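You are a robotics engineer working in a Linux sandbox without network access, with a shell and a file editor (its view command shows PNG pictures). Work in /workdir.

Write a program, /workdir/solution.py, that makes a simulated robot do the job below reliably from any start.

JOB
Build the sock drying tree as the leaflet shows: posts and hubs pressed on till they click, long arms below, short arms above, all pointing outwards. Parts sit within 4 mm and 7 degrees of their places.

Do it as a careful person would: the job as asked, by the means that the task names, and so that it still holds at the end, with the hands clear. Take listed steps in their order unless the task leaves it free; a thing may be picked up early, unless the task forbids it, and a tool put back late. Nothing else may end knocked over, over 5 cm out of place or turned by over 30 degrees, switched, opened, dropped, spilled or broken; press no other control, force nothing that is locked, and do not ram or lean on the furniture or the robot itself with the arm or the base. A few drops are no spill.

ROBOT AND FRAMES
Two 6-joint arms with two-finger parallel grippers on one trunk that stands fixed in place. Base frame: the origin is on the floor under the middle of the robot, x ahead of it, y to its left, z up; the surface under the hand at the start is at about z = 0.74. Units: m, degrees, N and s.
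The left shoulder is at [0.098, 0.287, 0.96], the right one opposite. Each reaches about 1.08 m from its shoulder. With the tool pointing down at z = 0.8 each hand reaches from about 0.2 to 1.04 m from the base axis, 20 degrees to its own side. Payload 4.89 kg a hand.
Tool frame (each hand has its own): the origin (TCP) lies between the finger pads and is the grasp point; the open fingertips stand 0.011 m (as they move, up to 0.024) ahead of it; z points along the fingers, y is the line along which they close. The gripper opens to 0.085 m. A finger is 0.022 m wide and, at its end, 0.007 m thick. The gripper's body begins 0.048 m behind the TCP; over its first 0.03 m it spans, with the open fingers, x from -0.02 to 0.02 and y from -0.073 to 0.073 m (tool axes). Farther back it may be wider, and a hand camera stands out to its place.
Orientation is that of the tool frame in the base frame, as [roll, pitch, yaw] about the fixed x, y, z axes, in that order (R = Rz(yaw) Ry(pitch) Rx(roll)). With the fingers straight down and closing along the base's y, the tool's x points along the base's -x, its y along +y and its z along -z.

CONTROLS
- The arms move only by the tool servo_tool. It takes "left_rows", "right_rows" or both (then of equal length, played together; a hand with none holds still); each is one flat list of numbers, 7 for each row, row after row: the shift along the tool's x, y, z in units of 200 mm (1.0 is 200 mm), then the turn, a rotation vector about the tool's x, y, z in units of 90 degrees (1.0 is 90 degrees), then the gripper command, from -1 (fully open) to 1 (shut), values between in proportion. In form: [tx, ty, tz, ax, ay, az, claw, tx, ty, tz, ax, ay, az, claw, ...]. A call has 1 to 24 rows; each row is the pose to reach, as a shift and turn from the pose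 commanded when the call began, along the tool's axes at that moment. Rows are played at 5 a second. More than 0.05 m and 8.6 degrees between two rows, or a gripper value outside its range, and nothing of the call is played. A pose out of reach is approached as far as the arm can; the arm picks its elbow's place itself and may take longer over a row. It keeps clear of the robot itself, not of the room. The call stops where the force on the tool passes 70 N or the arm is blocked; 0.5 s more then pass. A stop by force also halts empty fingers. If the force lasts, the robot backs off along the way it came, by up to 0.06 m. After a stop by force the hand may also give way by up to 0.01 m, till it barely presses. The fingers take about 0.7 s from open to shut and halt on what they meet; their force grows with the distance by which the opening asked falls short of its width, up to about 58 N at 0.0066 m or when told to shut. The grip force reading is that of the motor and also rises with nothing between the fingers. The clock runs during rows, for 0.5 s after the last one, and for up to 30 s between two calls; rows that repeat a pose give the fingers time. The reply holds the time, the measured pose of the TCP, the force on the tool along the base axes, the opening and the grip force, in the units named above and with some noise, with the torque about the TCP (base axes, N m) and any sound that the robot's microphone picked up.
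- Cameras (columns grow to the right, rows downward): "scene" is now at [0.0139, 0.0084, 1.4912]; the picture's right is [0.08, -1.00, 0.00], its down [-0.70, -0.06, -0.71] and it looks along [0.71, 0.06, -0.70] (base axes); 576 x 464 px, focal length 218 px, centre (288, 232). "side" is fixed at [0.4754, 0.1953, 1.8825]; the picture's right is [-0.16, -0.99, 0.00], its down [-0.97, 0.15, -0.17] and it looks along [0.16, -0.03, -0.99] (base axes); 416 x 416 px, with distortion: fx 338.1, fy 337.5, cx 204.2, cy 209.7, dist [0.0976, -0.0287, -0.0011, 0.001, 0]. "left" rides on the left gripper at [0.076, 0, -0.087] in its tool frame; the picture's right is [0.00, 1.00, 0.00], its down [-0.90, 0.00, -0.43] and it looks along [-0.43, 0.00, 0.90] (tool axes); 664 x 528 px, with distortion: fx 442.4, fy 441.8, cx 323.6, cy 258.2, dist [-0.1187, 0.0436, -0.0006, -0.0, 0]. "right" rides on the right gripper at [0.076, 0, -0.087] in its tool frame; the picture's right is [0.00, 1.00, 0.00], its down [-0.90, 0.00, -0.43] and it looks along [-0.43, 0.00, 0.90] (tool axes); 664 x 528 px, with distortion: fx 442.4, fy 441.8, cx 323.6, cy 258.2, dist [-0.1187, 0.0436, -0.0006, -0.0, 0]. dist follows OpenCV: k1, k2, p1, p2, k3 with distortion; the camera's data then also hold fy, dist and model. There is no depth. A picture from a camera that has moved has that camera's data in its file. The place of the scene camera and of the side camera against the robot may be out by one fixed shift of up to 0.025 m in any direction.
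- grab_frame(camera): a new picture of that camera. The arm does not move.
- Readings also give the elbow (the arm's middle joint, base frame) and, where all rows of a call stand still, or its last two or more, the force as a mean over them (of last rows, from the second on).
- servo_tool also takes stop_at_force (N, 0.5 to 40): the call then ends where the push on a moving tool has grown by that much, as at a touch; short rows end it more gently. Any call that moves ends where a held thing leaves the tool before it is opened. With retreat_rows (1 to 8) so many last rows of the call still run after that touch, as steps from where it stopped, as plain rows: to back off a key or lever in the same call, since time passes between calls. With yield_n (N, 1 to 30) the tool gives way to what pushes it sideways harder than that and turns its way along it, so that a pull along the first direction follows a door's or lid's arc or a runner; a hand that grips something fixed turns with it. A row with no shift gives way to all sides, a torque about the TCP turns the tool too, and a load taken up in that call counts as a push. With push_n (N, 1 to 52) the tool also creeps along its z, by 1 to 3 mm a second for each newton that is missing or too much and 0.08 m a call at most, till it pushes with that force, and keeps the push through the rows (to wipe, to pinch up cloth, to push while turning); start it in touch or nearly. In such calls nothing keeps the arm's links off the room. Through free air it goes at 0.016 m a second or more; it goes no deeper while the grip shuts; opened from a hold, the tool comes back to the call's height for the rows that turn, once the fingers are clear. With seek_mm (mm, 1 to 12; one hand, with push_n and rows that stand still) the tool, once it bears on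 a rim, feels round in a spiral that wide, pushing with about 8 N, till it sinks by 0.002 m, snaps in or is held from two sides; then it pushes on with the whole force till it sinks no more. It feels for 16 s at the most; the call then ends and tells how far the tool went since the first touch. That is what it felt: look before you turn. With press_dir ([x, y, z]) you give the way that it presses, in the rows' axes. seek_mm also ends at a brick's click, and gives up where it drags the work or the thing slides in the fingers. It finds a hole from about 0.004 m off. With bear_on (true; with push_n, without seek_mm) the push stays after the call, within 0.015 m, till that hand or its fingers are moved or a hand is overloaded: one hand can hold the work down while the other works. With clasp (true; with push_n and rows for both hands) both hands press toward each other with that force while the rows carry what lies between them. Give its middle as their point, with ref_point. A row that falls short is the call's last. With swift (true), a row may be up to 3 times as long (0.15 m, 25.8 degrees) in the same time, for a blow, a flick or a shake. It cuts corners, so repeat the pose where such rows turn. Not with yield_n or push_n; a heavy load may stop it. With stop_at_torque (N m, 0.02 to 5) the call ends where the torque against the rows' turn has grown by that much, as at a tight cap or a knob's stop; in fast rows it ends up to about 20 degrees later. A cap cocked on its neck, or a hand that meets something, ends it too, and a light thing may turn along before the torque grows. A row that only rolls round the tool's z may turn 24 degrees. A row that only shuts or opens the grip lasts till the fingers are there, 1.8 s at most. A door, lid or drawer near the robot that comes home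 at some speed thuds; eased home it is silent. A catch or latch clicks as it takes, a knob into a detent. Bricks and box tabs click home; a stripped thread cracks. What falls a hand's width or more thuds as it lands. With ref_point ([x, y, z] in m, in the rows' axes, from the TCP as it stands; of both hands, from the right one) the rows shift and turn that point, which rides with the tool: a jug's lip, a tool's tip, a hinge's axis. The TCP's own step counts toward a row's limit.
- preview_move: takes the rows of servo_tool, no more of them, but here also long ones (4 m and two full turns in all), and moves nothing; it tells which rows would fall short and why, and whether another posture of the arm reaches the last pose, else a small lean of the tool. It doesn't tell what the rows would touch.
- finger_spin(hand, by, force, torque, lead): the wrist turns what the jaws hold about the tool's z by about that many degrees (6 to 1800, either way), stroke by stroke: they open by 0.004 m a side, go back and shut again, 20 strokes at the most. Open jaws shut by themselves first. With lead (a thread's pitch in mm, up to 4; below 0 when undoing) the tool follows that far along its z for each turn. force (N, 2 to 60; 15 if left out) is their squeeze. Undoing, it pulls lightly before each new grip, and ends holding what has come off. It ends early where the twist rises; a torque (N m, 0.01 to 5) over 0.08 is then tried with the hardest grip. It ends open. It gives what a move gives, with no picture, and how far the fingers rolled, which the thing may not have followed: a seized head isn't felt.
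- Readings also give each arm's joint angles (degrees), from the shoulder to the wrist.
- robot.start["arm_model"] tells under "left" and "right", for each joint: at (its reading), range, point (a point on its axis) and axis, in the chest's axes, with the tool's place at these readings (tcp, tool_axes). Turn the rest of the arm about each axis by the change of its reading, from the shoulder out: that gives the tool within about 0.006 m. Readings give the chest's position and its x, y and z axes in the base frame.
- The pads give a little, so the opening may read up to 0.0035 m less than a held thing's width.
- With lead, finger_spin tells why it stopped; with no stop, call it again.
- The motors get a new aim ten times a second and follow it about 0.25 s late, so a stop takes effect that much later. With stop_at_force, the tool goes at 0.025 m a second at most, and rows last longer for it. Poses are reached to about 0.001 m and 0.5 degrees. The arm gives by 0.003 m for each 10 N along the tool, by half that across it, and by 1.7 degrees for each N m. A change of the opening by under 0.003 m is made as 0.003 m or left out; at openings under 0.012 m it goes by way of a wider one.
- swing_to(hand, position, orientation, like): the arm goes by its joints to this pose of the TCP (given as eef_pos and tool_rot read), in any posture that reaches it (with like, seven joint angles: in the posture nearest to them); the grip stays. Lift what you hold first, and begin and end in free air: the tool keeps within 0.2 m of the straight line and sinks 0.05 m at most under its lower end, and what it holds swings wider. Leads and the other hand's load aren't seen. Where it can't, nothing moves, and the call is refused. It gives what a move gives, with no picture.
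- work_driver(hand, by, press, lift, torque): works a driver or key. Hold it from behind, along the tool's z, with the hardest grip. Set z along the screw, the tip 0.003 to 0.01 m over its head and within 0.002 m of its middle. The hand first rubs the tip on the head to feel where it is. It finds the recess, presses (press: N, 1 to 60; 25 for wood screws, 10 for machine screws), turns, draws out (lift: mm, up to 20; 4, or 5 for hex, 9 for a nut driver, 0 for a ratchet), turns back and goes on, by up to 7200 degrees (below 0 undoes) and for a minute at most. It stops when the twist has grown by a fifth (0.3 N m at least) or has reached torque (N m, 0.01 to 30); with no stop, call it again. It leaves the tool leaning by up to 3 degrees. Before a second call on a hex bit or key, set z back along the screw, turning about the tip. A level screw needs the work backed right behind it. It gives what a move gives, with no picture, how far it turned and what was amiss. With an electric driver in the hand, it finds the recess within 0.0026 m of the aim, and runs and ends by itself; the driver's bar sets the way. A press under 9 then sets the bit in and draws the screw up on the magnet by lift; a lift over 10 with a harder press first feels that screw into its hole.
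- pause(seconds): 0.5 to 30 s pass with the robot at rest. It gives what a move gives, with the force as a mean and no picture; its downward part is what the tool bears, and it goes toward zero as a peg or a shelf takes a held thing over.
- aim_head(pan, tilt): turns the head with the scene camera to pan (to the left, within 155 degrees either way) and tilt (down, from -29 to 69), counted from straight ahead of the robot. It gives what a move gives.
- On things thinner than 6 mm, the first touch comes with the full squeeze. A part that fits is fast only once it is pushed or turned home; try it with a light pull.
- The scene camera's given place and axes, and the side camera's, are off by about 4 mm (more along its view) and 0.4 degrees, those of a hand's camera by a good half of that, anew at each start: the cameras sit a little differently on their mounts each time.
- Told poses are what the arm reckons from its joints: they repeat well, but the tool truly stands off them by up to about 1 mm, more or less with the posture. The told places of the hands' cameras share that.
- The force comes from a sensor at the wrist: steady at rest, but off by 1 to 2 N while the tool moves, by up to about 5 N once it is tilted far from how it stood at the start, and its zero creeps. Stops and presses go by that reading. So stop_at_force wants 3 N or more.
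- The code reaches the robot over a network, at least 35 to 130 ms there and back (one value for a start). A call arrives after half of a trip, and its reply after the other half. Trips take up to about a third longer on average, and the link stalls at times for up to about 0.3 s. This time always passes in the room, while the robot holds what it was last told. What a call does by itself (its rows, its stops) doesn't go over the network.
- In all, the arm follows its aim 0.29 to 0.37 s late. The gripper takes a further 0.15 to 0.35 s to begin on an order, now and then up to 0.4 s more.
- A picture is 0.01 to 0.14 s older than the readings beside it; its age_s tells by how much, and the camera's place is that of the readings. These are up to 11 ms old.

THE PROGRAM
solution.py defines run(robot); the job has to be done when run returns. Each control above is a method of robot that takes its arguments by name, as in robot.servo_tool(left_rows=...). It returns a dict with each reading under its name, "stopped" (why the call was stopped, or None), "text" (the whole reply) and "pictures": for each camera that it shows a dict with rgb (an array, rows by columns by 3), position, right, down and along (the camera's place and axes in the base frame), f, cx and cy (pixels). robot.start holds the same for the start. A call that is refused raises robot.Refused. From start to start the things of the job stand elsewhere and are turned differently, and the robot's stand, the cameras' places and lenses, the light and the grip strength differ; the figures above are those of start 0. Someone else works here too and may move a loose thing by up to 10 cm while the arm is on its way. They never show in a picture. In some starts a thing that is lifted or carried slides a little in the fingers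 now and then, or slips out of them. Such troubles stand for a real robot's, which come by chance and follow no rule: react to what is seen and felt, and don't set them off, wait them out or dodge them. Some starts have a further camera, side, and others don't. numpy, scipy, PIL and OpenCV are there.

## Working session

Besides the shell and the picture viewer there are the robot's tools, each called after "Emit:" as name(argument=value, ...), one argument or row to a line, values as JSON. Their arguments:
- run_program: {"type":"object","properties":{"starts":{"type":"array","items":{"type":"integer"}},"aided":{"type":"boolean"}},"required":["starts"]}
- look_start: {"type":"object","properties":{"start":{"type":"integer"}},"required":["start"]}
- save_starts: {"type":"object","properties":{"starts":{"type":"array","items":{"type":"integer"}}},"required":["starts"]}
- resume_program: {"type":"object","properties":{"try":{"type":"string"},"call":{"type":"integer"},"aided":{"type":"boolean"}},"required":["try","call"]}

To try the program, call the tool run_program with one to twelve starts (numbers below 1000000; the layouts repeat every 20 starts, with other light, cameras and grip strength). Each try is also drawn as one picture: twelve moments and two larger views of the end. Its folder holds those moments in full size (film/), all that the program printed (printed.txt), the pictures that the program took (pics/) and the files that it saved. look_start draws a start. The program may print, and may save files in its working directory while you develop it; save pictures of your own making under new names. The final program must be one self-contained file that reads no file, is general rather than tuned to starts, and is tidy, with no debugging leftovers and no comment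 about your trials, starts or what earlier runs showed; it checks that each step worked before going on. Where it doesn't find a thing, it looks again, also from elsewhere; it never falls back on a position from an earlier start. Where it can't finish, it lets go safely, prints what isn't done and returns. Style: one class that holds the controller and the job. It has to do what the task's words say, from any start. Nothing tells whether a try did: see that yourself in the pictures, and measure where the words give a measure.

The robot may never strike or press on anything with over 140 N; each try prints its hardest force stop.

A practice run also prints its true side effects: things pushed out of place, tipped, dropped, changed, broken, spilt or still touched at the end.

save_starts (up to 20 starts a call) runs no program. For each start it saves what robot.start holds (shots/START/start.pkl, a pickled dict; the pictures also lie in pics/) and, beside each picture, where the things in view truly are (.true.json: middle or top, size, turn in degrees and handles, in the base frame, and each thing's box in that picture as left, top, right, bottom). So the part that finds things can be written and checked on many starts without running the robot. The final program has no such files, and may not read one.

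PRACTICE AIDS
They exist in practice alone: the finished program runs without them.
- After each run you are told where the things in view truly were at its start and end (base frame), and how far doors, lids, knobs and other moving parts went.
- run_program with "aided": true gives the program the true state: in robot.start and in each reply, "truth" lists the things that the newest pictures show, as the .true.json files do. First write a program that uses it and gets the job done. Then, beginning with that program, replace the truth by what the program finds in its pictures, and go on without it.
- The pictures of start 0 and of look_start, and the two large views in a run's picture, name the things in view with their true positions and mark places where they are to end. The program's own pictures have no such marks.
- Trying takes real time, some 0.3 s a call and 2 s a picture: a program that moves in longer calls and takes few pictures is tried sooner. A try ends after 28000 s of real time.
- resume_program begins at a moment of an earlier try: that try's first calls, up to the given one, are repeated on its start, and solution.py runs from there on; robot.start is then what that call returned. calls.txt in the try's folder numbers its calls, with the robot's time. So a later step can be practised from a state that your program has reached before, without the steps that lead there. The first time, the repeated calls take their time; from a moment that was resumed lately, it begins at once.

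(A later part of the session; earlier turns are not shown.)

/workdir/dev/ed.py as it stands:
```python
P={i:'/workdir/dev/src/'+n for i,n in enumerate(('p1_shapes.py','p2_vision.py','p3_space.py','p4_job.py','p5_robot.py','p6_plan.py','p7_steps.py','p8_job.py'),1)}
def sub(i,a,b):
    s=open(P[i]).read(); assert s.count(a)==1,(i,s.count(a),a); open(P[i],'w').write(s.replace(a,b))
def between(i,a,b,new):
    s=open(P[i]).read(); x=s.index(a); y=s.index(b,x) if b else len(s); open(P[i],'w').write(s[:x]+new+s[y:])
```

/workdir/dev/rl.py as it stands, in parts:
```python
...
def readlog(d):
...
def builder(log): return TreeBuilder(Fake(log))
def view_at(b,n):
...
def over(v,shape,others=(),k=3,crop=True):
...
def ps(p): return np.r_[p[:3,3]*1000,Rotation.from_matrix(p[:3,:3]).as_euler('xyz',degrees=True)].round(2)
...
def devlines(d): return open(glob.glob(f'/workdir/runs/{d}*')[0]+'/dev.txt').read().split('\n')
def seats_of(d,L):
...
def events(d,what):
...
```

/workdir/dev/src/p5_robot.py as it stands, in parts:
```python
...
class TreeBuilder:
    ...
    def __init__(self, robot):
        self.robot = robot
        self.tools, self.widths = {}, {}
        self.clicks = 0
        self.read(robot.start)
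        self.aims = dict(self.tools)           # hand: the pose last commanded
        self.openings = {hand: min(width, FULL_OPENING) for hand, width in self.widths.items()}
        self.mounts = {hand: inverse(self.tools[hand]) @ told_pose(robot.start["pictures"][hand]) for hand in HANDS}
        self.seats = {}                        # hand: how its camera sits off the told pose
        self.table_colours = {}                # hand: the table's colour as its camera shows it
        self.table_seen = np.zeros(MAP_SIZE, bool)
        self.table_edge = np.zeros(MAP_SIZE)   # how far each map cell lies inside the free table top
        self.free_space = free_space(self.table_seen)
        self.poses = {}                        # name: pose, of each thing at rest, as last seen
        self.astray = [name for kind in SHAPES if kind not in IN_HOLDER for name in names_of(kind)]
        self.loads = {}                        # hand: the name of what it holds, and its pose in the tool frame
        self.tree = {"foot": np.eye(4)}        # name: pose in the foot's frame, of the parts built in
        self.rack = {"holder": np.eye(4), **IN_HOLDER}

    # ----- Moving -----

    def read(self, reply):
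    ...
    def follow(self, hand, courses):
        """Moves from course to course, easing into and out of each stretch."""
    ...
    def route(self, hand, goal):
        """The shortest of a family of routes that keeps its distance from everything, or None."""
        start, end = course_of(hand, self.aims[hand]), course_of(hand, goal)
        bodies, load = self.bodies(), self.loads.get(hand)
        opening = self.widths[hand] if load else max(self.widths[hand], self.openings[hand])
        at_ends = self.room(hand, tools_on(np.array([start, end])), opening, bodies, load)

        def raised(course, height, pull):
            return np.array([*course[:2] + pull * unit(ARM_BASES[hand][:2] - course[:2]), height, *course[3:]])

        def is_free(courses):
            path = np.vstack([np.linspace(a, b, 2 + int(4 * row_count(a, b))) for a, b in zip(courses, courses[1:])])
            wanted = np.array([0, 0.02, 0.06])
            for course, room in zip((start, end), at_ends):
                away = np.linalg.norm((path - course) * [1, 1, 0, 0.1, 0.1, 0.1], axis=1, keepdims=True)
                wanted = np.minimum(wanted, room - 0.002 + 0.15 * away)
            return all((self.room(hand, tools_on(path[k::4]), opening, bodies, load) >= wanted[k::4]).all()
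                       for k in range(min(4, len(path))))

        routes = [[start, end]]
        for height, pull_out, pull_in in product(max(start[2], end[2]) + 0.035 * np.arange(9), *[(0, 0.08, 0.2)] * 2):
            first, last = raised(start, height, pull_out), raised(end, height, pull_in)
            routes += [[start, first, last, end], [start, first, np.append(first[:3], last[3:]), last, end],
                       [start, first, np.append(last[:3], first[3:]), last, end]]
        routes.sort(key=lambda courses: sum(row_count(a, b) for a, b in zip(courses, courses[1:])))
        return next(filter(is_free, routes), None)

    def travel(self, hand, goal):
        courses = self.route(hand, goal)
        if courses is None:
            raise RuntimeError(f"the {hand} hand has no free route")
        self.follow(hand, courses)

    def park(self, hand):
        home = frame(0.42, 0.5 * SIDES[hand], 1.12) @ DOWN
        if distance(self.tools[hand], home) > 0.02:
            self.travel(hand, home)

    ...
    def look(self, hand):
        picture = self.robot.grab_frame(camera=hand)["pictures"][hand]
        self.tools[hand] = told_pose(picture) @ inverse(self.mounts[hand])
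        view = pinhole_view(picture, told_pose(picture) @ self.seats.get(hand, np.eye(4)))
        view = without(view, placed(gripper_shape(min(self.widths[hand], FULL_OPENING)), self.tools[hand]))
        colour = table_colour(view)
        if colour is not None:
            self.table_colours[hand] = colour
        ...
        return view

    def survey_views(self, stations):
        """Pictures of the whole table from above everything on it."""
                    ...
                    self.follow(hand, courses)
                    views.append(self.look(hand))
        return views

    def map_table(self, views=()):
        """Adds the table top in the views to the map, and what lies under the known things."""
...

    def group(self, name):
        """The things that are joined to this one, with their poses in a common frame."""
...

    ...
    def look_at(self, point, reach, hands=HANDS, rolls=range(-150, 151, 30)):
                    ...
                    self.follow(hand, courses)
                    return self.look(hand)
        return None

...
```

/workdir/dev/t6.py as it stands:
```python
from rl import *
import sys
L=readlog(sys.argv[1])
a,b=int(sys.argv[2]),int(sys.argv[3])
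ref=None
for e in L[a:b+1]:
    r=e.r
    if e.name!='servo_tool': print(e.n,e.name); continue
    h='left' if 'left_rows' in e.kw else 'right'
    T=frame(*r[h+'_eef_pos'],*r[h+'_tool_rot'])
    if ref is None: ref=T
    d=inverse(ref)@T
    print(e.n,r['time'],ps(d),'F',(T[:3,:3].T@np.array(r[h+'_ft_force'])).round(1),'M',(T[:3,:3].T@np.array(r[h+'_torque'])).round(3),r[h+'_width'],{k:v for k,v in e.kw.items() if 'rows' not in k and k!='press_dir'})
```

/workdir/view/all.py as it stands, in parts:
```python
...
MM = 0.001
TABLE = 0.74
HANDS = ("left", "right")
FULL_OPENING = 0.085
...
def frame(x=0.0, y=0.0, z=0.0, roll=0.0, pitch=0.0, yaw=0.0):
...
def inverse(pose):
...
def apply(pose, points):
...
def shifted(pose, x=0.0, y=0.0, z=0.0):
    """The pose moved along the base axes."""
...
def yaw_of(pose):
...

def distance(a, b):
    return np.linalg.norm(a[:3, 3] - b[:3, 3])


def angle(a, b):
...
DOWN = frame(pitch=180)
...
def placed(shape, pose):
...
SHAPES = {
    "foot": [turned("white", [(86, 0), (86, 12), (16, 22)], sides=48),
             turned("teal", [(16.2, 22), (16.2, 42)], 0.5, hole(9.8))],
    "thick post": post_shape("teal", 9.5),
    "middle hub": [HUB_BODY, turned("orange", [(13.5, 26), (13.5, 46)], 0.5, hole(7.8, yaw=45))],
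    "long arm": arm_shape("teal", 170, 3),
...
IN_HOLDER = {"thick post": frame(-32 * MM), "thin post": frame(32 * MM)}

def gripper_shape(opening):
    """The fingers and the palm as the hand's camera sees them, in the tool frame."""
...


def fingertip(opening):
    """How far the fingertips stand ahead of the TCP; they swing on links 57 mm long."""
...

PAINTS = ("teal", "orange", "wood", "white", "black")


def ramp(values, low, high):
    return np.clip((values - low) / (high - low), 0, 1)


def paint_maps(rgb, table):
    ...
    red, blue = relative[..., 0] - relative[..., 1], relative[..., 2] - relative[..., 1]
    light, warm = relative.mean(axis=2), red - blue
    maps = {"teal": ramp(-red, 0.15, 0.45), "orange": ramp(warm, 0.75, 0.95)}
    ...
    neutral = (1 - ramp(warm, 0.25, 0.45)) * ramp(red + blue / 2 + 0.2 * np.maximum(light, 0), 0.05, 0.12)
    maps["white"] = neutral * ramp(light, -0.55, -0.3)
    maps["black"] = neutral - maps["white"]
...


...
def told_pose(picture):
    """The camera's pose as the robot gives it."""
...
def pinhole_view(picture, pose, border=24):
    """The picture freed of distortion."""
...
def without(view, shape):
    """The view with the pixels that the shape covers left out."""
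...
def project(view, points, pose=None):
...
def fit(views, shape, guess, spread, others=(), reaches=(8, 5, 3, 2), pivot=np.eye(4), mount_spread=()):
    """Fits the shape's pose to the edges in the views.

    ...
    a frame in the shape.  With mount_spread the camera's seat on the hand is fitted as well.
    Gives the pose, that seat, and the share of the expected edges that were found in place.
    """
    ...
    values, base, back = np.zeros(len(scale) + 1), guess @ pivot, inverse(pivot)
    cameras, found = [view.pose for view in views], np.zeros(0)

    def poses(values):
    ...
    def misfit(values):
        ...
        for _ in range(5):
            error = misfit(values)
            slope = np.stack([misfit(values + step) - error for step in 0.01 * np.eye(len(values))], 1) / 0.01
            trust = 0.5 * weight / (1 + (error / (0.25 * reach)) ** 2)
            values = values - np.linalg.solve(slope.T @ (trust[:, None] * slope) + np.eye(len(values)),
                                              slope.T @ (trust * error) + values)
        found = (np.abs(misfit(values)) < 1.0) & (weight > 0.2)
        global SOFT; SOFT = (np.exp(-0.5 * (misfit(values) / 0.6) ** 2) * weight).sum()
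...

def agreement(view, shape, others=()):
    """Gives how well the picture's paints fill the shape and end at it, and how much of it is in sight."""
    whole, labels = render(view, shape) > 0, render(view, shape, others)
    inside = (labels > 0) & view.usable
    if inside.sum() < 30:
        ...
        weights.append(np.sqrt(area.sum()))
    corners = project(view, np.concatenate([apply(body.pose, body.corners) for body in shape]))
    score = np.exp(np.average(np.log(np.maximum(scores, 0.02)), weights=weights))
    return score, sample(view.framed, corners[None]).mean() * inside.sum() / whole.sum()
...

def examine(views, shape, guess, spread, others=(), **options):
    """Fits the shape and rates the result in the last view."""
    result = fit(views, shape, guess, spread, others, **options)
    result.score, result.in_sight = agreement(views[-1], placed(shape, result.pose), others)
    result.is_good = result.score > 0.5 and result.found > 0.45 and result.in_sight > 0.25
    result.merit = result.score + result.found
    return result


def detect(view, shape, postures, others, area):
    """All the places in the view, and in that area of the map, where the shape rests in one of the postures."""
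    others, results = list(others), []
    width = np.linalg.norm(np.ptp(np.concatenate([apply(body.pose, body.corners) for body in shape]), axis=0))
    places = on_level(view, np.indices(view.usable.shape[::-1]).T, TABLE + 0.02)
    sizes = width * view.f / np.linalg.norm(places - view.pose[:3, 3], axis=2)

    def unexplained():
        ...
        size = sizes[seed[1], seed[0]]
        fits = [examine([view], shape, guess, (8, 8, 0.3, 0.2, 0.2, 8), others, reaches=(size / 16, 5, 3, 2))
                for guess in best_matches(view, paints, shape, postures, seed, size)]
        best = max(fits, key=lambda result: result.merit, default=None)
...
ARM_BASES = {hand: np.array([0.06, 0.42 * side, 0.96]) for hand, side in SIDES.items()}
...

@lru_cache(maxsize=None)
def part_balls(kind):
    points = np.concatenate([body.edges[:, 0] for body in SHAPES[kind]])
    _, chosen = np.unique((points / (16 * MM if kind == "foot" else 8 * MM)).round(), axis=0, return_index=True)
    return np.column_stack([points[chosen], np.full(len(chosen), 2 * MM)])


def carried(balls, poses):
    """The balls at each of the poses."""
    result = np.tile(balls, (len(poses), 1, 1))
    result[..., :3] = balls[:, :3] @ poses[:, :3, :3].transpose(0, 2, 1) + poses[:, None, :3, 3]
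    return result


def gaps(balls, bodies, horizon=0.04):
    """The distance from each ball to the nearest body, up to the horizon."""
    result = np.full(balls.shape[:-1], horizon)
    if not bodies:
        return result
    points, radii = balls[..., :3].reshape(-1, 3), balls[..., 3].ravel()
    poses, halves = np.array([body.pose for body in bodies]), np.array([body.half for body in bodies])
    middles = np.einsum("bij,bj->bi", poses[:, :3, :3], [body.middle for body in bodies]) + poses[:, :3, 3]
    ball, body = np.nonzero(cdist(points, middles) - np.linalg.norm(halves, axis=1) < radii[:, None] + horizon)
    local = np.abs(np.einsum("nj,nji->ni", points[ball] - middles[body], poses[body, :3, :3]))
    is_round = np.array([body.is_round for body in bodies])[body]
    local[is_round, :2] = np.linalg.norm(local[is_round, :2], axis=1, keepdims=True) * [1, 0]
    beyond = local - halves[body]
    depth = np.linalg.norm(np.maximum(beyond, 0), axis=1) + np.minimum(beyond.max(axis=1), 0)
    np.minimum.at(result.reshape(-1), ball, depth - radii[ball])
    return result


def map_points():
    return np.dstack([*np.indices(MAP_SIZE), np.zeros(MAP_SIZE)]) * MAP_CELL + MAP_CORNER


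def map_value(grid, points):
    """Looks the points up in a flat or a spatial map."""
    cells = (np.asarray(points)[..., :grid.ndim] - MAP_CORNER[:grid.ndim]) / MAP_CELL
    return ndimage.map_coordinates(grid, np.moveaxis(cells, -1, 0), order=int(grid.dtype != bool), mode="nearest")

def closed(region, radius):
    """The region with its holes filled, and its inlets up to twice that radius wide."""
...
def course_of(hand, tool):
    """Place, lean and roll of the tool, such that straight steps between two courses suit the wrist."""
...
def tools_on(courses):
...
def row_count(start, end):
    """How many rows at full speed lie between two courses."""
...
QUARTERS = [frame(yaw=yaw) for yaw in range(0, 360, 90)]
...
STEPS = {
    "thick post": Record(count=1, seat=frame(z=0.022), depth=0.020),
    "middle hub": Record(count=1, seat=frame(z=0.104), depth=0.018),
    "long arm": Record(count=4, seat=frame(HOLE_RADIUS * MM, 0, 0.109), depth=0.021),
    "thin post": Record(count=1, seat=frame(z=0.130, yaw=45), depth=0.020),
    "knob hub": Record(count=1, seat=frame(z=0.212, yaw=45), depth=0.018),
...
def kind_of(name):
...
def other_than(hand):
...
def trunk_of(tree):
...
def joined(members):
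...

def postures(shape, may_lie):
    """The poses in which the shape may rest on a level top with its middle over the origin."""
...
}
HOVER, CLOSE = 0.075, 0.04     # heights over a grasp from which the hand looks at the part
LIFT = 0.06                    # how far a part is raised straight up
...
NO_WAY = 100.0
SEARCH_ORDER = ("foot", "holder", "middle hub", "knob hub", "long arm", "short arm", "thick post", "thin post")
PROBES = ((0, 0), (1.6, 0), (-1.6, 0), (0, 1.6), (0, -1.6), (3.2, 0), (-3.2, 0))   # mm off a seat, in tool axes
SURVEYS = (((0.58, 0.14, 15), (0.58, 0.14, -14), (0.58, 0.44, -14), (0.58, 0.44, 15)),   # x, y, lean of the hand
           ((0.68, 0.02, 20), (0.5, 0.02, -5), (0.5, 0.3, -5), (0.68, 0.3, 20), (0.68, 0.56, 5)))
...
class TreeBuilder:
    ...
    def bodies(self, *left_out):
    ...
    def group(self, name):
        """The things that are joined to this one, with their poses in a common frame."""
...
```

```bash
cd /workdir/dev && python - <<'EOF'
from ed import *
between(2,'    light, warm = relative.mean','    maps["white"] =','''    light, warm = relative.mean(axis=2), ramp(red - blue, 0.25, 0.45)
    orange = ramp(red + 0.4 * np.maximum(blue, -0.5) + 0.1 * np.maximum(light, -0.3), 0.26, 0.32)
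    maps = {"teal": ramp(np.maximum(blue, 0) - red, 0.12, 0.32), "orange": orange, "wood": warm * (1 - orange)}
    neutral = (1 - warm) * (1 - orange) * ramp(red + blue / 2 + 0.2 * np.maximum(light, 0), 0.05, 0.12)
''')
sub(2,'''    cameras, found = [view.pose for view in views], np.zeros(0)''','''    cameras, error, weight = [view.pose for view in views], np.zeros(0), np.zeros(0)''')
between(2,'        found = (np.abs(misfit(values))','\n\n\ndef agreement','''        error = misfit(values)
    pose, seat = poses(values)
    found = np.sum((np.abs(error) < 1.0) & (weight > 0.2)) / max(len(error), 20)
    return Record(pose=pose, seat=seat, found=found, support=np.exp(-0.5 * (error / 0.6) ** 2) @ weight)''')
sub(2,'''    Gives the pose, that seat, and the share of the expected edges that were found in place.''','''    Gives the pose, that seat, the share of the expected edges that were found in place, and their weight.''')
EOF
cat > t21.py <<'EOF'
# tree/foot sight: multi start test
from rl import *
def sight(b,views,name,focus,cal):
    members=b.group(name); chosen={m:members[m] for m in focus or members}
    guess,others=b.poses[name]@inverse(members[name]),b.bodies(*chosen)
    guess=frame(*guess[:2,3],TABLE,yaw=yaw_of(guess)); shape=joined(chosen)
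    spread=(6,6,0.3,0.05,0.05,5) if cal else (6,6,2,0.3,0.3,5)
    rough=examine(views,shape,guess,spread,others,reaches=(20,10,5,3,2))
    starts=[guess]+[rough.pose@frame(yaw=t) for t in range(-30,46,15) if list(members)==['foot']]
    return [rough]+[examine(views,shape,g,spread,others,reaches=(5,3,2,2)) for g in starts]
for d in sys.argv[1:]:
    L=readlog(d); b=builder(L); seats=seats_of(d,L); prev=None
    lines=devlines(d)
    first=min([e.n for e in events(d,'load') if 'post' in e.name]+[999])
    for e in sorted(events(d,'sight')+events(d,'identify'),key=lambda e:e.n):
        if e.name!='foot' or e.n>=first: continue
        if prev is not None and L[e.n].name=='grab_frame':
            v=view_at(b,e.n); b.poses={'foot':prev}; t=time.time()
            R=sight(b,[v],'foot',None,False); k=max(R,key=lambda r:r.support)
            print(d[-1],e.n,'was',e.v[5],e.f,'now',ps(k.pose),round(k.found,2),[(round(r.support),round(yaw_of(r.pose))) for r in R],round(time.time()-t,1))
        prev=e.pose
EOF
python t21.py 013_start8 013_start4 013_start7 013_start2
```

```text
8 21 was 41.9 0.81 now [801.25  12.22 736.02  -0.02   0.25  33.35] 0.99 [(399, 34), (369, 37), (337, 5), (347, 21), (403, 33), (345, 47), (338, 64), (338, 79)] 0.4
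8 23 was 43.4 0.59 now [801.65  13.38 735.99   0.13   0.21  33.02] 0.98 [(380, 34), (350, 37), (321, 4), (329, 21), (384, 33), (326, 48), (322, 64), (316, 79)] 0.4
8 25 was 74.3 0.22 now [801.66  13.49 735.86   0.12   0.21  33.36] 0.98 [(357, 34), (311, 41), (302, 5), (305, 21), (364, 33), (303, 48), (300, 64), (298, 79)] 0.4
8 27 was 31.4 0.85 now [801.64  13.62 735.49   0.18  -0.14 121.7 ] 0.98 [(350, 73), (350, 74), (377, 39), (353, 57), (351, 73), (349, 89), (357, 105), (398, 122)] 0.4
8 29 was 30.5 0.79 now [801.58  13.5  735.81   0.17   0.21  33.16] 0.98 [(405, 33), (405, 33), (347, 3), (358, 21), (406, 33), (354, 45), (347, 62), (344, 78)] 0.4
8 31 was 31.3 0.49 now [801.59  13.67 735.88   0.19   0.22  33.53] 0.97 [(377, 33), (377, 33), (320, 4), (328, 20), (379, 34), (327, 46), (320, 63), (318, 78)] 0.4
8 33 was 31.1 0.26 now [801.59  13.61 735.91   0.17   0.21  33.36] 0.96 [(356, 33), (355, 33), (298, 3), (304, 20), (356, 33), (304, 47), (299, 63), (298, 78)] 0.4
8 35 was 30.3 0.84 now [801.16  13.74 735.8    0.18   0.2   33.56] 0.98 [(409, 33), (409, 33), (352, 4), (359, 21), (410, 34), (363, 45), (350, 62), (351, 78)] 0.4
8 37 was 29.5 0.8 now [801.44  13.59 735.9    0.24   0.25  33.57] 0.98 [(405, 33), (404, 33), (347, 4), (360, 21), (407, 34), (353, 46), (348, 63), (347, 78)] 0.4
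8 39 was 58.0 0.54 now [801.47  13.64 735.85   0.22   0.2   33.61] 0.97 [(382, 33), (379, 33), (323, 4), (328, 20), (382, 34), (329, 46), (321, 63), (320, 78)] 0.4
8 41 was 28.2 0.81 now [801.4   13.59 735.82   0.23   0.2   34.22] 0.97 [(352, 52), (346, 57), (360, 25), (404, 34), (353, 50), (348, 66), (346, 82), (352, 97)] 0.4
8 43 was 55.6 0.52 now [801.68  13.67 735.81   0.22   0.22  33.44] 0.96 [(379, 33), (377, 33), (319, 3), (329, 20), (380, 33), (328, 46), (321, 62), (316, 78)] 0.4
4 21 was 107.6 0.85 now [697.36 180.77 737.18   0.07   0.08  79.12] 0.96 [(391, 79), (390, 79), (330, 49), (338, 66), (390, 79), (338, 91), (329, 109), (329, 124)] 0.4
4 38 was 79.0 0.86 now [696.46 180.78 737.29   0.12   0.03  77.72] 0.96 [(322, 103), (323, 108), (375, 78), (346, 84), (322, 102), (322, 118), (320, 133), (323, 149)] 0.4
4 40 was 103.9 0.85 now [696.74 180.95 737.41   0.11   0.04  79.02] 0.97 [(381, 79), (381, 79), (322, 50), (326, 66), (381, 79), (327, 92), (323, 109), (320, 124)] 0.4
4 42 was 76.4 0.87 now [696.72 181.01 737.46   0.11   0.    79.46] 0.97 [(330, 98), (326, 103), (338, 71), (380, 79), (331, 96), (322, 113), (327, 128), (326, 143)] 0.4
7 21 was 74.3 0.89 now [673.98 131.63 738.08  -0.1    0.02  74.46] 0.98 [(410, 74), (409, 74), (346, 45), (354, 61), (410, 74), (351, 87), (344, 104), (344, 120)] 0.4
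7 23 was 74.5 0.9 now [673.71 131.93 738.42  -0.1   -0.04  74.4 ] 0.96 [(372, 74), (374, 74), (318, 45), (326, 61), (372, 74), (328, 87), (319, 103), (314, 119)] 0.4
7 25 was 74.1 0.87 now [673.52 131.8  738.22  -0.09  -0.05  74.29] 0.96 [(358, 74), (358, 74), (295, 45), (301, 61), (358, 74), (302, 88), (295, 104), (294, 119)] 0.4
7 35 was 70.0 0.95 now [657.4  126.77 739.34  -0.01  -0.01  58.35] 0.03 [(4, 73), (2, 74), (5, 43), (5, 58), (5, 73), (5, 88), (5, 103), (5, 118)] 0.4
7 37 was -16.1 0.91 now [617.41 125.13 738.37  -0.08  -0.    75.05] 0.98 [(385, 75), (383, 74), (320, 46), (330, 62), (387, 75), (330, 87), (319, 104), (321, 120)] 0.4
7 47 was -14.0 0.86 now [617.4  124.95 738.51  -0.04  -0.04 -15.13] 0.99 [(420, -15), (420, -15), (361, -44), (373, -27), (420, -15), (373, -5), (361, 14), (357, 30)] 0.4
2 20 was 75.6 0.97 now [723.86 -85.86 739.17   0.24  -0.06  75.77] 0.98 [(388, 76), (388, 76), (329, 46), (334, 63), (388, 76), (337, 88), (327, 105), (325, 121)] 0.4
2 24 was 75.9 0.98 now [727.2  -81.65 739.7    0.06   0.11  76.25] 0.99 [(372, 76), (369, 76), (313, 46), (322, 63), (373, 76), (318, 89), (314, 106), (313, 121)] 0.4
2 26 was 75.9 0.97 now [727.21 -81.64 739.64   0.02   0.06  75.93] 0.97 [(351, 76), (349, 76), (294, 46), (299, 62), (350, 76), (304, 90), (295, 105), (296, 121)] 0.4
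2 38 was 29.8 0.99 now [715.95 -75.19 739.61   0.07  -0.02 119.94] 0.98 [(297, 77), (20, 76), (299, 46), (299, 62), (298, 77), (297, 92), (305, 109), (357, 120)] 0.4
2 48 was 29.5 0.98 now [715.24 -74.97 739.93  -0.07   0.16  29.19] 0.98 [(413, 29), (413, 29), (356, 0), (369, 19), (413, 29), (364, 40), (357, 58), (351, 74)] 0.4
```

```bash
cd /workdir/dev && python - <<'EOF'
from ed import *
# ---------------- p1
sub(1,'''def distance(a, b):''','''def tilt_of(pose):
    return np.degrees(np.arccos(np.clip(pose[2, 2], -1, 1)))


def distance(a, b):''')
sub(1,'''def gripper_shape(opening):''','''def corners_of(shape):
    return np.concatenate([apply(body.pose, body.corners) for body in shape])


def resting(shape, roll):
    """The pose in which the shape, rolled that far, touches a level top with its middle over the origin."""
    corners = apply(frame(roll=roll), corners_of(shape))
    low, high = corners.min(axis=0), corners.max(axis=0)
    return frame(*-(low + high)[:2] / 2, -low[2], roll=roll)


def gripper_shape(opening):''')
# ---------------- p2
sub(2,'''    corners = project(view, np.concatenate([apply(body.pose, body.corners) for body in shape]))
''','''    corners = project(view, corners_of(shape))
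''')
between(2,'def examine(','def detect(','''def examine(views, shape, guess, spread, others=(), **options):
    """Fits the shape and rates the result in the view that shows the most of it."""
    result = fit(views, shape, guess, spread, others, **options)
    result.score, result.in_sight = max((agreement(view, placed(shape, result.pose), others) for view in views),
                                        key=lambda rating: rating[1])
    result.is_good = result.score > 0.5 and result.found > 0.45 and result.in_sight > 0.25
    result.merit = result.score + result.found
    return result


def level_pivot(shape, pose):
    """A frame in the shape that lies at its middle and stands level while the shape has that pose."""
    return inverse(pose) @ frame(*apply(pose, corners_of(shape).mean(axis=0)))


''')
sub(2,'def detect(view, shape, postures, others, area):','def detect(view, shape, postures, spread, others, area):')
sub(2,'''    width = np.linalg.norm(np.ptp(np.concatenate([apply(body.pose, body.corners) for body in shape]), axis=0))''','''    width = np.linalg.norm(np.ptp(corners_of(shape), axis=0))''')
sub(2,'''        fits = [examine([view], shape, guess, (8, 8, 0.3, 0.2, 0.2, 8), others, reaches=(size / 16, 5, 3, 2))
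''','''        fits = [examine([view], shape, guess, spread, others, reaches=(size / 16, 5, 3, 2), pivot=level_pivot(shape, guess))
''')
sub(2,'''def ramp(values''','''# How far the pose of a thing may be off: in mm along and degrees about level axes.
ON_TABLE = (6, 6, 0.3, 0.05, 0.05, 5)
NEAR_TABLE = (8, 8, 3, 0.3, 0.3, 8)    # as a camera that is not calibrated sees it
ANYHOW = (8, 8, 6, 6, 6, 8)


def ramp(values''')
sub(2,'"black")\n\n\n# How far','"black")\n\n# How far')
# ---------------- p4
between(4,'def postures(','HOVER, CLOSE','''@lru_cache(maxsize=None)
def rests(kind):
    """The poses in which a thing may rest on a level top, the upright one first."""
    outline = corners_of(SHAPES[kind])[:, 1:]
    outline = outline[ConvexHull(outline).vertices]
    rolls = sorted((-np.degrees(np.arctan2(z, y)) for y, z in np.roll(outline, -1, axis=0) - outline
                    if np.hypot(y, z) > 0.008), key=abs)
    return [resting(SHAPES[kind], roll) for roll in (rolls if kind in STEPS else rolls[:1])]


def postures(kind, may_lie):
    """The rests, turned every way that looks different."""
    size = np.ptp(corners_of(SHAPES[kind]), axis=0)
    is_square = abs(size[0] - size[1]) < MM
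    return [frame(yaw=yaw) @ rest for rest in rests(kind)[:None if may_lie else 1]
            if not (is_square and rest[2, 1] < -0.1)
            for yaw in range(0, 90 if is_square and abs(rest[2, 2]) > 0.99 else 360, 6 if size.max() > 0.09 else 10)]


def settled(kind, pose):
    """The resting pose on the table that is close to this pose, or None."""
    for rest in rests(kind):
        middle = apply(pose, corners_of(SHAPES[kind]).mean(axis=0))
        result = frame(z=TABLE, yaw=yaw_of(pose)) @ rest
        shift = middle - apply(result, corners_of(SHAPES[kind]).mean(axis=0))
        if angle(result, pose) < 7 and abs(shift[2]) < 0.006:
            return shifted(result, *shift[:2])
    return None


def grasps(opening, width, *ways):
    """The ways to hold one kind of part: tool poses in its frame and their costs.  Those that cost nothing suit building."""
    tools, costs = zip(*ways)
    return Record(opening=opening, width=width, tools=np.array(tools), costs=np.array(costs))


def all_round(height, middle, reach, leans):
    """From straight above at that height, and leaning about the middle."""
    return ([(turn @ frame(z=height) @ DOWN, 0) for turn in QUARTERS]
            + [(turn @ frame(z=middle, pitch=lean) @ frame(z=reach) @ DOWN, 0.6 if lean == -25 else 1)
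               for turn, lean in product(QUARTERS, leans)])


def by_bar(*places):
    return [(frame(x, 0, 0.035, pitch=lean) @ frame(yaw=yaw) @ DOWN, 0.3 * (x != places[0]) + 0.02 * abs(lean) + yaw / 1e4)
            for x, yaw, lean in product(places, (0, 180), (0, -25, 25))]


def by_clip(*places):
    """Closing along the bar, so that the hand can roll an arm that has fallen over."""
    fingertips = ((55, 5.4, 5.2), (90, -6, 8.5), (135, 0.7, 13.4), (180, 0, 18))   # lean, y and z in mm
    return [(frame(x, side * y * MM, z * MM, roll=-side * lean) @ frame(z=fingertip(0.012), yaw=yaw) @ DOWN, 1 + 4 * x)
            for x, (lean, y, z), side, yaw in product(places, fingertips, (1, -1), (90, 270))]


def suits(tools):
    """Which of the tool poses point down steeply enough and close nearly level."""
    return (tools[..., 2, 2] < -0.38) & (np.abs(tools[..., 2, 1]) < 0.5)


POST_GRASPS = all_round(0.087, 0.065, 0.024, (-25, -45, 45, -65, 65, -90, 90))
HUB_GRASPS = all_round(0.028, 0.013, 0.018, (-25, -45, 45, -90, 90, -135, 135, 180))
GRASPS = {
    "foot": grasps(0.06, 0.026, *all_round(0.050, 0.030, 0.022, (-25,))),
    "thick post": grasps(0.045, 0.019, *POST_GRASPS),
    "thin post": grasps(0.042, 0.015, *POST_GRASPS),
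    "middle hub": grasps(FULL_OPENING, 0.059, *HUB_GRASPS),
    "knob hub": grasps(FULL_OPENING, 0.059, *HUB_GRASPS),
    "long arm": grasps(0.034, 0.012, *by_bar(0.032, 0.0905), *by_clip(0.068, 0.113)),
    "short arm": grasps(0.034, 0.012, *by_bar(0.032, 0.0855), *by_clip(0.063, 0.108)),
}
''')
sub(4,'# heights over a grasp from which','# how far short of a grasp')
sub(4,'SEARCH_ORDER =','''TIPPED = 15                    # an arm that is let go with this roll rocks upright
SEARCH_ORDER =''')
EOF
cat > /tmp/new5.py <<'EOF'
    def group(self, name):
        """The things that are joined to this one, with their poses in the frame of the first of them."""
        return self.tree if name in self.tree else self.rack if name in self.rack else {name: np.eye(4)}

    def note(self, name, pose):
        """Notes the pose of the frame of the thing's group."""
        self.poses.update({member: pose @ place for member, place in self.group(name).items()})

    def refine(self, views, name, shape, guess, others):
        """Fits a group's shape, resting on the table if it seems to, and leaning on something otherwise."""
        kind = kind_of(next(iter(self.group(name))))
        spread = ON_TABLE if all(view.is_calibrated for view in views) else NEAR_TABLE

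        def fitted(guess, spread, reaches=(5, 3, 2, 2)):
            return examine(views, shape, guess, spread, others, reaches=reaches, pivot=level_pivot(shape, guess))

        results = []
        if settled(kind, guess) is None:
            results = [fitted(guess, ANYHOW), fitted(guess, ANYHOW, (20, 10, 5, 3, 2))]
            guess = max(results, key=lambda result: result.support).pose
        rest = settled(kind, guess)
        if rest is not None:
            rough = fitted(rest, spread, (20, 10, 5, 3, 2))
            turns = range(-30, 46, 15) if list(self.group(name)) == ["foot"] else ()
            results += [rough, fitted(rest, spread)] + [fitted(rough.pose @ frame(yaw=turn), spread) for turn in turns]
        best = max(results, key=lambda result: result.support * (1 if settled(kind, result.pose) is None else 1.1))
        best.raw = best.pose
        if settled(kind, best.pose) is not None:
            best.pose = settled(kind, best.pose)
        return best

    def identify(self, views, kind, may_lie):
        """Searches the views for the things of that kind that are astray, and notes those that it finds."""
        names = [name for name in self.astray if kind_of(name) == kind]
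        if not names:
            return
        shape = joined(trunk_of(self.group(names[0])) if kind == "foot" else self.group(names[0]))
        others = self.bodies(*(member for name in self.astray for member in self.group(name)))
        area, spread = closed(self.table_edge > 0, 0.1), ANYHOW if may_lie else NEAR_TABLE
        results = [self.refine(views if may_lie else [view], names[0], shape, result.pose, others)
                   for view in views for result in detect(view, shape, postures(kind, may_lie), spread, others, area)]
        for result in sorted(results, key=lambda result: -result.merit - result.in_sight):
            middle = apply(result.pose, shape[0].middle)
            if names and result.is_good and gaps(np.append(middle, 0)[None], others)[0] > 0.004:
                name = names.pop(0)
                turns = QUARTERS if name == "foot" and name in self.poses else QUARTERS[:1]
                pose = min((result.pose @ turn for turn in turns), key=lambda pose: angle(pose, self.poses.get(name, pose)))
                self.dbg = ("identify", name, result)
                self.note(name, pose)
                self.astray.remove(name)
                others += placed(shape, pose)

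    def search(self):
        """Looks for the things that are astray: first about where they were, then all over the table."""
        for name, order in product(list(self.astray), (1, -1)):
            if name in self.astray and name in self.poses:
                point = self.poses[name][:3, 3]
                views = [self.look_at(point, reach, self.nearest_hands(point)[::order], rolls)
                         for reach, rolls in ((0.27, (-60, -30, 0, 30, 60)), (0.36, (-150, -120, -90, 90, 120, 150)))]
                self.identify(list(filter(None, views)), kind_of(name), True)
        for stations in SURVEYS:
            if self.astray:
                views = self.survey_views(stations)
                self.map_table(views)
                for kind in SEARCH_ORDER:
                    self.identify(views, kind, bool(self.corrections))
                self.map_table()
        if self.astray:
            raise RuntimeError(f"the {kind_of(self.astray[0])} is not to be seen")

    def viewpoints(self, hand, point, reach, rolls):
        """Free tool poses from which the camera sees the point from that far, the nearest first."""
        sight_line = self.mounts[hand][:3, 3] + reach * np.array([-0.26, 0, 0.966])
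        x, y, _ = point - ARM_BASES[hand]
        heading = frame(yaw=np.degrees(np.arctan2(y, x)))
        tools = np.array([frame(*point) @ heading @ frame(pitch=-lean) @ frame(yaw=roll) @ DOWN @ frame(*-sight_line)
                          for lean, roll in product((0, 15, 30), rolls)])
        room = self.room(hand, tools, FULL_OPENING, self.bodies(), self.loads.get(hand))
        here = course_of(hand, self.aims[hand])
        return sorted(tools[(room > [0.005, 0.025, 0.06]).all(axis=1)],
                      key=lambda tool: row_count(here, course_of(hand, tool)) + 200 * (1 + tool[2, 2]))

    def look_at(self, point, reach, hands, rolls=range(-150, 151, 30)):
        """A picture of the point by the first of the hands that can get one, or None."""
        for hand in hands:
            for tool in self.viewpoints(hand, point, reach, rolls)[:4]:
                self.park(other_than(hand))
                courses = self.route(hand, tool)
                if courses:
                    if hand not in self.loads:
                        self.openings[hand] = FULL_OPENING
                    self.follow(hand, courses)
                    return self.look(hand)
        return None

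    def nearest_hands(self, point):
        return sorted(HANDS, key=lambda hand: (hand in self.loads, np.linalg.norm(point - ARM_BASES[hand])))

    def locate(self, views, name, focus=None):
        """Brings the pose of the thing and its group up to date, or notes it as astray.

        focus names the members that the fit goes by.
        """
        members = self.group(name)
        chosen = {member: members[member] for member in focus or members}
        result = self.refine(views, name, joined(chosen), self.poses[name] @ inverse(members[name]), self.bodies(*chosen))
        self.dbg = ("sight", name, result)
        if not result.is_good:
            self.astray.append(next(iter(members)))
            raise RuntimeError(f"the {kind_of(name)} is not where it was")
        self.note(name, result.pose)

    def weigh_up(self, hand, view):
        """Finds how the load lies between the fingers; tells whether it was seen there."""
        load = self.loads[hand]
        shape, tool = SHAPES[kind_of(load.name)], self.tools[hand]
        others = self.bodies() + placed(gripper_shape(self.widths[hand] + 0.001), tool)
        view = Record(**{**vars(view), "usable": view.framed})

        def slid(x=0, z=0, pitch=0):
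            return frame(x * MM, 0, (z + 7) * MM, pitch=pitch) @ frame(z=-7 * MM) @ load.grip

        def best_of(grips, reaches):
            return max((examine([view], shape, tool @ grip, (2, 0.5, 2, 0.3, 3, 0.3), others, reaches=reaches,
                                pivot=inverse(grip)) for grip in grips), key=lambda result: result.support)

        results = [best_of([slid(pitch=pitch) for pitch in (0, 2, 4, 6, 9, -3)], (6, 4, 3, 2, 2)),
                   best_of([slid(z=z) for z in (0, 4, 8)], (12, 6, 3, 2))]
        if max(result.found for result in results) < 0.6:
            grips = [slid(*slide) for slide in product(range(-12, 13, 6), range(-6, 19, 6), range(-40, 41, 8))]
            grips.sort(key=lambda grip: -agreement(view, placed(shape, tool @ grip), others)[0])
            results.append(best_of(grips[:8], (20, 10, 5, 3, 2)))
        result = max(results, key=lambda result: result.support)
        self.dbg = ("load", load.name, result)
        is_seen = result.found > 0.4 and result.score > 0.4
        if is_seen and (distance(result.pose, tool @ load.grip) > 0.0016 or angle(result.pose, tool @ load.grip) > 1.5):
            load.grip = inverse(tool) @ result.pose
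        return is_seen

    def calibrate(self, hand):
        """Finds how the camera sits on the hand, from pictures of the tree's foot taken all round."""
        point = apply(self.poses["foot"], [0, 0, 0.04])
        views = [self.look_at(point, reach, [hand], rolls) for reach, rolls in
                 ((0.2, (-120, -90)), (0.2, (0, -30, 30)), (0.2, (120, 90)), (0.32, (90, 60, 30, 0)))]
        views = list(filter(None, views))
        if len(views) < 3:
            return
        self.locate(views[:1], "foot")
        result = examine(views, joined(self.tree), self.poses["foot"], (5, 5, 0.1, 0.01, 0.01, 5),
                         self.bodies(*self.tree), reaches=(16, 10, 5, 3, 2, 2), mount_spread=(2, 2, 3, 0.3, 0.3, 0.3))
        self.dbg = ("calibrate", "foot", result)
        if result.found < 0.7:
            raise RuntimeError(f"the {hand} camera's pictures of the foot do not agree")
        self.note("foot", result.pose)
        self.corrections[hand] = self.corrections.get(hand, np.eye(4)) @ result.seat
EOF
python - <<'EOF'
import os; os.chdir('/workdir/dev')
from ed import *
between(5,'    def group(self',None,open('/tmp/new5.py').read())
sub(5,'''        self.seats = {}                        # hand:''','''        self.corrections = {}                  # hand:''')
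sub(5,'''        self.rack = {"holder": np.eye(4), **IN_HOLDER}
''','''        self.rack = {"holder": np.eye(4), **IN_HOLDER}
        self.site = None                       # the pose that the foot is to have
''')
between(5,'        view = pinhole_view(','        colour = table_colour','''        view = pinhole_view(picture, told_pose(picture) @ self.corrections.get(hand, np.eye(4)))
        view.is_calibrated = hand in self.corrections
        view = without(view, placed(gripper_shape(min(self.widths[hand], FULL_OPENING)), self.tools[hand]))
''')
sub(5,'''    def survey_views(''','''    def past_load(self, hand, view):
        """The view without the pixels that the hand's load covers."""
        load = self.loads.get(hand)
        return without(view, placed(SHAPES[kind_of(load.name)], self.tools[hand] @ load.grip)) if load else view

    def survey_views(''')
sub(5,'''                    views.append(self.look(hand))''','''                    views.append(self.past_load(hand, self.look(hand)))''')
sub(5,'''                    return self.look(hand)
''','''                    return self.past_load(hand, self.look(hand))
''')
sub(5,'''        opening = self.widths[hand] if load else max(self.widths[hand], self.openings[hand])
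        at_ends = self.room(hand, tools_on(np.array([start, end])), opening, bodies, load)
''','''        opening = self.widths[hand] if load else max(self.widths[hand], self.openings[hand])
        at_ends = self.room(hand, tools_on(np.array([start, end])), opening, bodies, load)
        if at_ends[1].min() < -0.002:
            return None
''')
between(5,'    def travel(','    def park(','''    def travel(self, hand, *goals):
        """Goes to the first of the goals that can be reached."""
        courses = next(filter(None, (self.route(hand, goal) for goal in goals)), None)
        if courses is None:
            raise RuntimeError(f"the {hand} hand has no free route")
        self.follow(hand, courses)

''')
EOF
sed -n 1,40p src/p5_robot.py | grep -n "corrections"
```

```text
18:        self.corrections = {}                  # hand: how its camera sits off the told pose
```

```bash
cd /workdir/dev && sed -n '/pick left long arm 4/,$p' ../runs/013_start2/dev.txt | head -24 | cut -c1-120; python t6.py 013_start2 133 140; echo; python t6.py 013_start7 271 278; echo; grep -n "touch 0 0 long\|push long" ../runs/013_start1/dev.txt | head -4; python t6.py 013_start1 120 125
```

```text
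[111 t=243.2] pick left long arm 4 0
  [113] sight long arm 4 [413.4, 296.3, 740.0, 0.0, 0.0, -23.5] sc 0.91 f 0.96 v 1.00 
  [115] sight long arm 4 [413.5, 296.3, 740.0, 0.0, 0.0, -23.5] sc 0.91 f 0.94 v 0.93 
  [122] load long arm 4 [-0.9, 0.4, 0.6, 0.0, 1.4, 0.3] sc 0.63 f 0.73 v 0.65 
  [122] sight foot [715.0, -75.7, 740.0, 0.0, 0.0, 29.2] sc 0.79 f 0.88 v 0.96 
  [124] load long arm 4 [-1.3, 0.4, 0.7, 0.0, 1.3, 0.3] sc 0.62 f 0.74 v 0.62 
  [124] sight foot [714.9, -75.6, 740.0, 0.0, 0.0, 29.2] sc 0.80 f 0.88 v 0.96 
  [126 t=268.1] stopped=stopped in row 5 (left hand): the force on the tool changed by as much as was asked; the command
  [126] touch 0 0 long arm 4 20.5
  [127] push long arm 4 20.1
  [131 t=275.5] stopped=stopped in row 5 (left hand): the force on the tool changed by as much as was asked; the command
  [131] touch 1.6 0 long arm 4 20.6
  [132] push long arm 4 20.4
  [136 t=284.4] stopped=stopped in row 13 (left hand): the force on the tool changed by as much as was asked; the comman
  [136] touch -1.6 0 long arm 4 5.5
  [137] push long arm 4 5.2
  [138] press 8 long arm 4 5.2
  [139] press 12 long arm 4 5.1
  [140] press 16 long arm 4 5.0
TROUBLE 140 the long arm did not go home
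Traceback (most recent call last):
  File "solution.py", line 1413, in run
    try: b.build()
         ~~~~~~~^^
133 278.9 [ 0.  0.  0. -0.  0.  0.] F [-0.   0.4  0.1] M [0.07  0.039 0.01 ] 0.0115 {}
134 280.0 [ 0.03 -0.11 -4.5  -0.5   0.2  -0.  ] F [ 0.7  0.3 -0.1] M [ 0.038 -0.048  0.01 ] 0.0115 {}
135 281.4 [-3.21 -0.43 -1.99 -0.5   0.2  -0.  ] F [0.4 0.7 0.1] M [ 0.104 -0.022  0.01 ] 0.0115 {}
136 284.4 [-2.5   0.15 16.91 -0.5   0.3  -0.  ] F [ 1.   0.8 -1.4] M [ 0.113  0.063 -0.01 ] 0.0115 {'stop_at_force': 4}
137 286.6 [-2.71 -0.08 17.21 -0.6   0.5  -0.1 ] F [ 2.6  1.2 -6. ] M [ 0.063  0.093 -0.079] 0.0115 {'push_n': 8}
138 288.7 [-2.76  0.01 17.21 -0.6   0.5  -0.1 ] F [ 2.4  1.2 -8.3] M [ 0.135  0.087 -0.079] 0.0115 {'push_n': 8}
139 290.8 [-2.76  0.01 17.31 -0.6   0.5  -0.1 ] F [  2.2   0.2 -11.8] M [ 0.119  0.055 -0.079] 0.0115 {'push_n': 12}
140 292.9 [-2.8   0.09 17.41 -0.7   0.5  -0.1 ] F [  1.3  -0.4 -15. ] M [ 0.184  0.103 -0.088] 0.0115 {'push_n': 16}

271 576.6 [0. 0. 0. 0. 0. 0.] F [-0.3  0.2  0.9] M [ 0.003  0.036 -0.   ] 0.0115 {}
272 577.8 [ 0.18  0.09 -4.1   0.    0.    0.  ] F [-0.7 -0.4  1.3] M [-0.062  0.092 -0.   ] 0.0115 {}
273 579.2 [-3.18  0.19 -0.81  0.    0.    0.  ] F [0.3 0.3 0.9] M [ 0.024 -0.044 -0.02 ] 0.0115 {}
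274 581.7 [-3.12  0.26 12.19  0.   -0.   -0.1 ] F [-0.5 -0.2 -0.6] M [-0.037  0.025 -0.03 ] 0.0115 {'stop_at_force': 4}
275 583.9 [-3.62  0.55 12.59 -0.1   0.2  -0.1 ] F [-2.3 -0.5 -8.6] M [ 0.001  0.081 -0.05 ] 0.0115 {'push_n': 8}
276 586.1 [-3.32  0.83 12.89  0.   -0.   -0.2 ] F [-2.4 -1.4 -6.8] M [ 0.002 -0.045 -0.06 ] 0.0115 {'push_n': 8}
277 588.3 [-3.89  0.41 13.49 -0.2  -0.   -0.1 ] F [ -2.6  -0.2 -10.7] M [ 0.011 -0.04  -0.04 ] 0.0115 {'push_n': 12}
278 590.5 [-3.59  0.69 13.99 -0.4  -0.1  -0.2 ] F [ -4.6  -1.2 -14.7] M [-0.016 -0.157 -0.051] 0.0115 {'push_n': 16}

62:  [118] touch 0 0 long arm 3 1.9
63:  [119] push long arm 3 1.7
72:  [136] touch 0 0 long arm 1 2.2
73:  [137] push long arm 1 2.0
120 270.4 [ 0.  0.  0. -0.  0.  0.] F [ 0.7  0.1 -0.9] M [ 0.035 -0.122  0.   ] 0.034 {}
121 271.8 [  0.65   0.51 -37.1   -0.     0.     0.  ] F [ 0.2 -0.1 -0.6] M [-0.005 -0.009 -0.   ] 0.034 {}
122 272.9 [  0.12  -0.45 -40.3   -0.     0.     0.  ] F [1.1 0.1 0.1] M [ 0.02  -0.149  0.02 ] 0.0344 {}
123 276.6 [-197.53  187.31   34.01   -0.36   -0.12   52.7 ] F [ 0.6 -0.2 -1.1] M [-0.016 -0.103  0.01 ] 0.034 {}
124 grab_frame
125 278.3 [-196.76  189.1    69.11   -0.36   -0.12   52.7 ] F [ 0.7 -0.4 -0.5] M [-0.044 -0.117 -0.   ] 0.034 {}
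```

```bash
cd /workdir/dev && python t6.py 013_start2 125 132; for d in ../runs/013_start* ../runs/012_start*; do grep -h "\] touch\|\] push" $d/dev.txt | awk '{ if ($2=="touch") t=$NF; else { n=$3; printf "%s:%s>%s ", substr(n,1,2), t, $NF } }'; echo; done
```

```text
125 266.6 [-0.  0.  0.  0.  0.  0.] F [-0.1  0.5 -0.6] M [ 0.074  0.053 -0.01 ] 0.0115 {}
126 268.1 [0.24 0.36 3.8  0.   0.1  0.  ] F [ 1.1 -0.3 -1.7] M [-0.013 -0.099 -0.01 ] 0.0115 {'stop_at_force': 4}
127 270.3 [ 0.01  0.58  4.2   0.    0.5  -0.1 ] F [-0.4 -1.  -8.4] M [ 0.046  0.163 -0.049] 0.0115 {'push_n': 8}
128 271.6 [-0.86  0.09  1.3   0.    0.    0.  ] F [-0.   0.2 -0.1] M [0.034 0.042 0.01 ] 0.0115 {}
129 272.7 [-0.02  0.45 -2.5   0.    0.    0.  ] F [0.5 1.  1.1] M [ 0.119 -0.048  0.02 ] 0.0115 {}
130 274.0 [1.38 0.2  0.3  0.   0.   0.  ] F [0.3 1.1 0.4] M [ 0.157 -0.015  0.   ] 0.0115 {}
131 275.5 [1.31 0.5  3.7  0.   0.1  0.  ] F [ 0.4  0.6 -0.9] M [ 0.085 -0.009  0.   ] 0.0115 {'stop_at_force': 4}
132 277.6 [1.18 0.54 3.9  0.2  0.4  0.4 ] F [-1.  -0.7 -7.1] M [ 0.073  0.2   -0.04 ] 0.0115 {'push_n': 8}
th:1.4>1.2 mi:1.5>1.4 lo:1.9>1.7 lo:2.2>2.0 lo:14.4>1.9 lo:1.6>1.5 th:1.2>1.0 kn:2.2>2.1 sh:1.6>1.6 sh:2.1>2.0 sh:22.0>21.8 sh:22.2>21.9 sh:2.0>1.8 
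th:1.1>0.9 mi:1.4>1.2 lo:2.1>1.9 lo:20.5>20.1 lo:20.6>20.4 lo:5.5>5.2 
th:1.1>0.9 mi:1.2>1.1 lo:19.4>1.3 lo:2.1>2.0 lo:12.2>2.2 lo:2.2>1.9 th:1.0>0.8 kn:-0.5>-0.6 sh:16.3>16.0 

th:18.1>1.2 mi:1.5>1.4 lo:19.9>3.0 lo:1.2>1.0 lo:2.1>1.9 lo:11.6>3.5 th:2.7>1.6 kn:-1.5>-1.7 sh:22.7>22.5 sh:22.8>22.5 sh:23.0>22.7 sh:22.9>22.5 sh:22.8>22.6 sh:20.7>2.7 
th:1.0>0.8 mi:16.8>1.4 
th:1.4>1.3 mi:1.1>1.1 lo:1.9>1.7 lo:0.9>0.7 lo:21.8>21.4 lo:21.7>21.4 lo:19.4>1.5 lo:2.4>2.2 th:1.5>1.3 kn:1.9>1.8 sh:1.9>1.8 sh:20.2>19.8 sh:20.1>19.8 sh:11.1>10.7 

th:1.3>1.2 mi:1.1>1.0 lo:1.9>1.7 
th:1.4>1.2 mi:1.3>1.2 lo:1.6>1.4 lo:2.2>2.1 
th:1.1>0.9 mi:1.2>1.1 lo:1.9>1.7 
th:1.2>1.1 mi:1.4>1.3 lo:1.5>1.3 lo:2.5>2.2 
```

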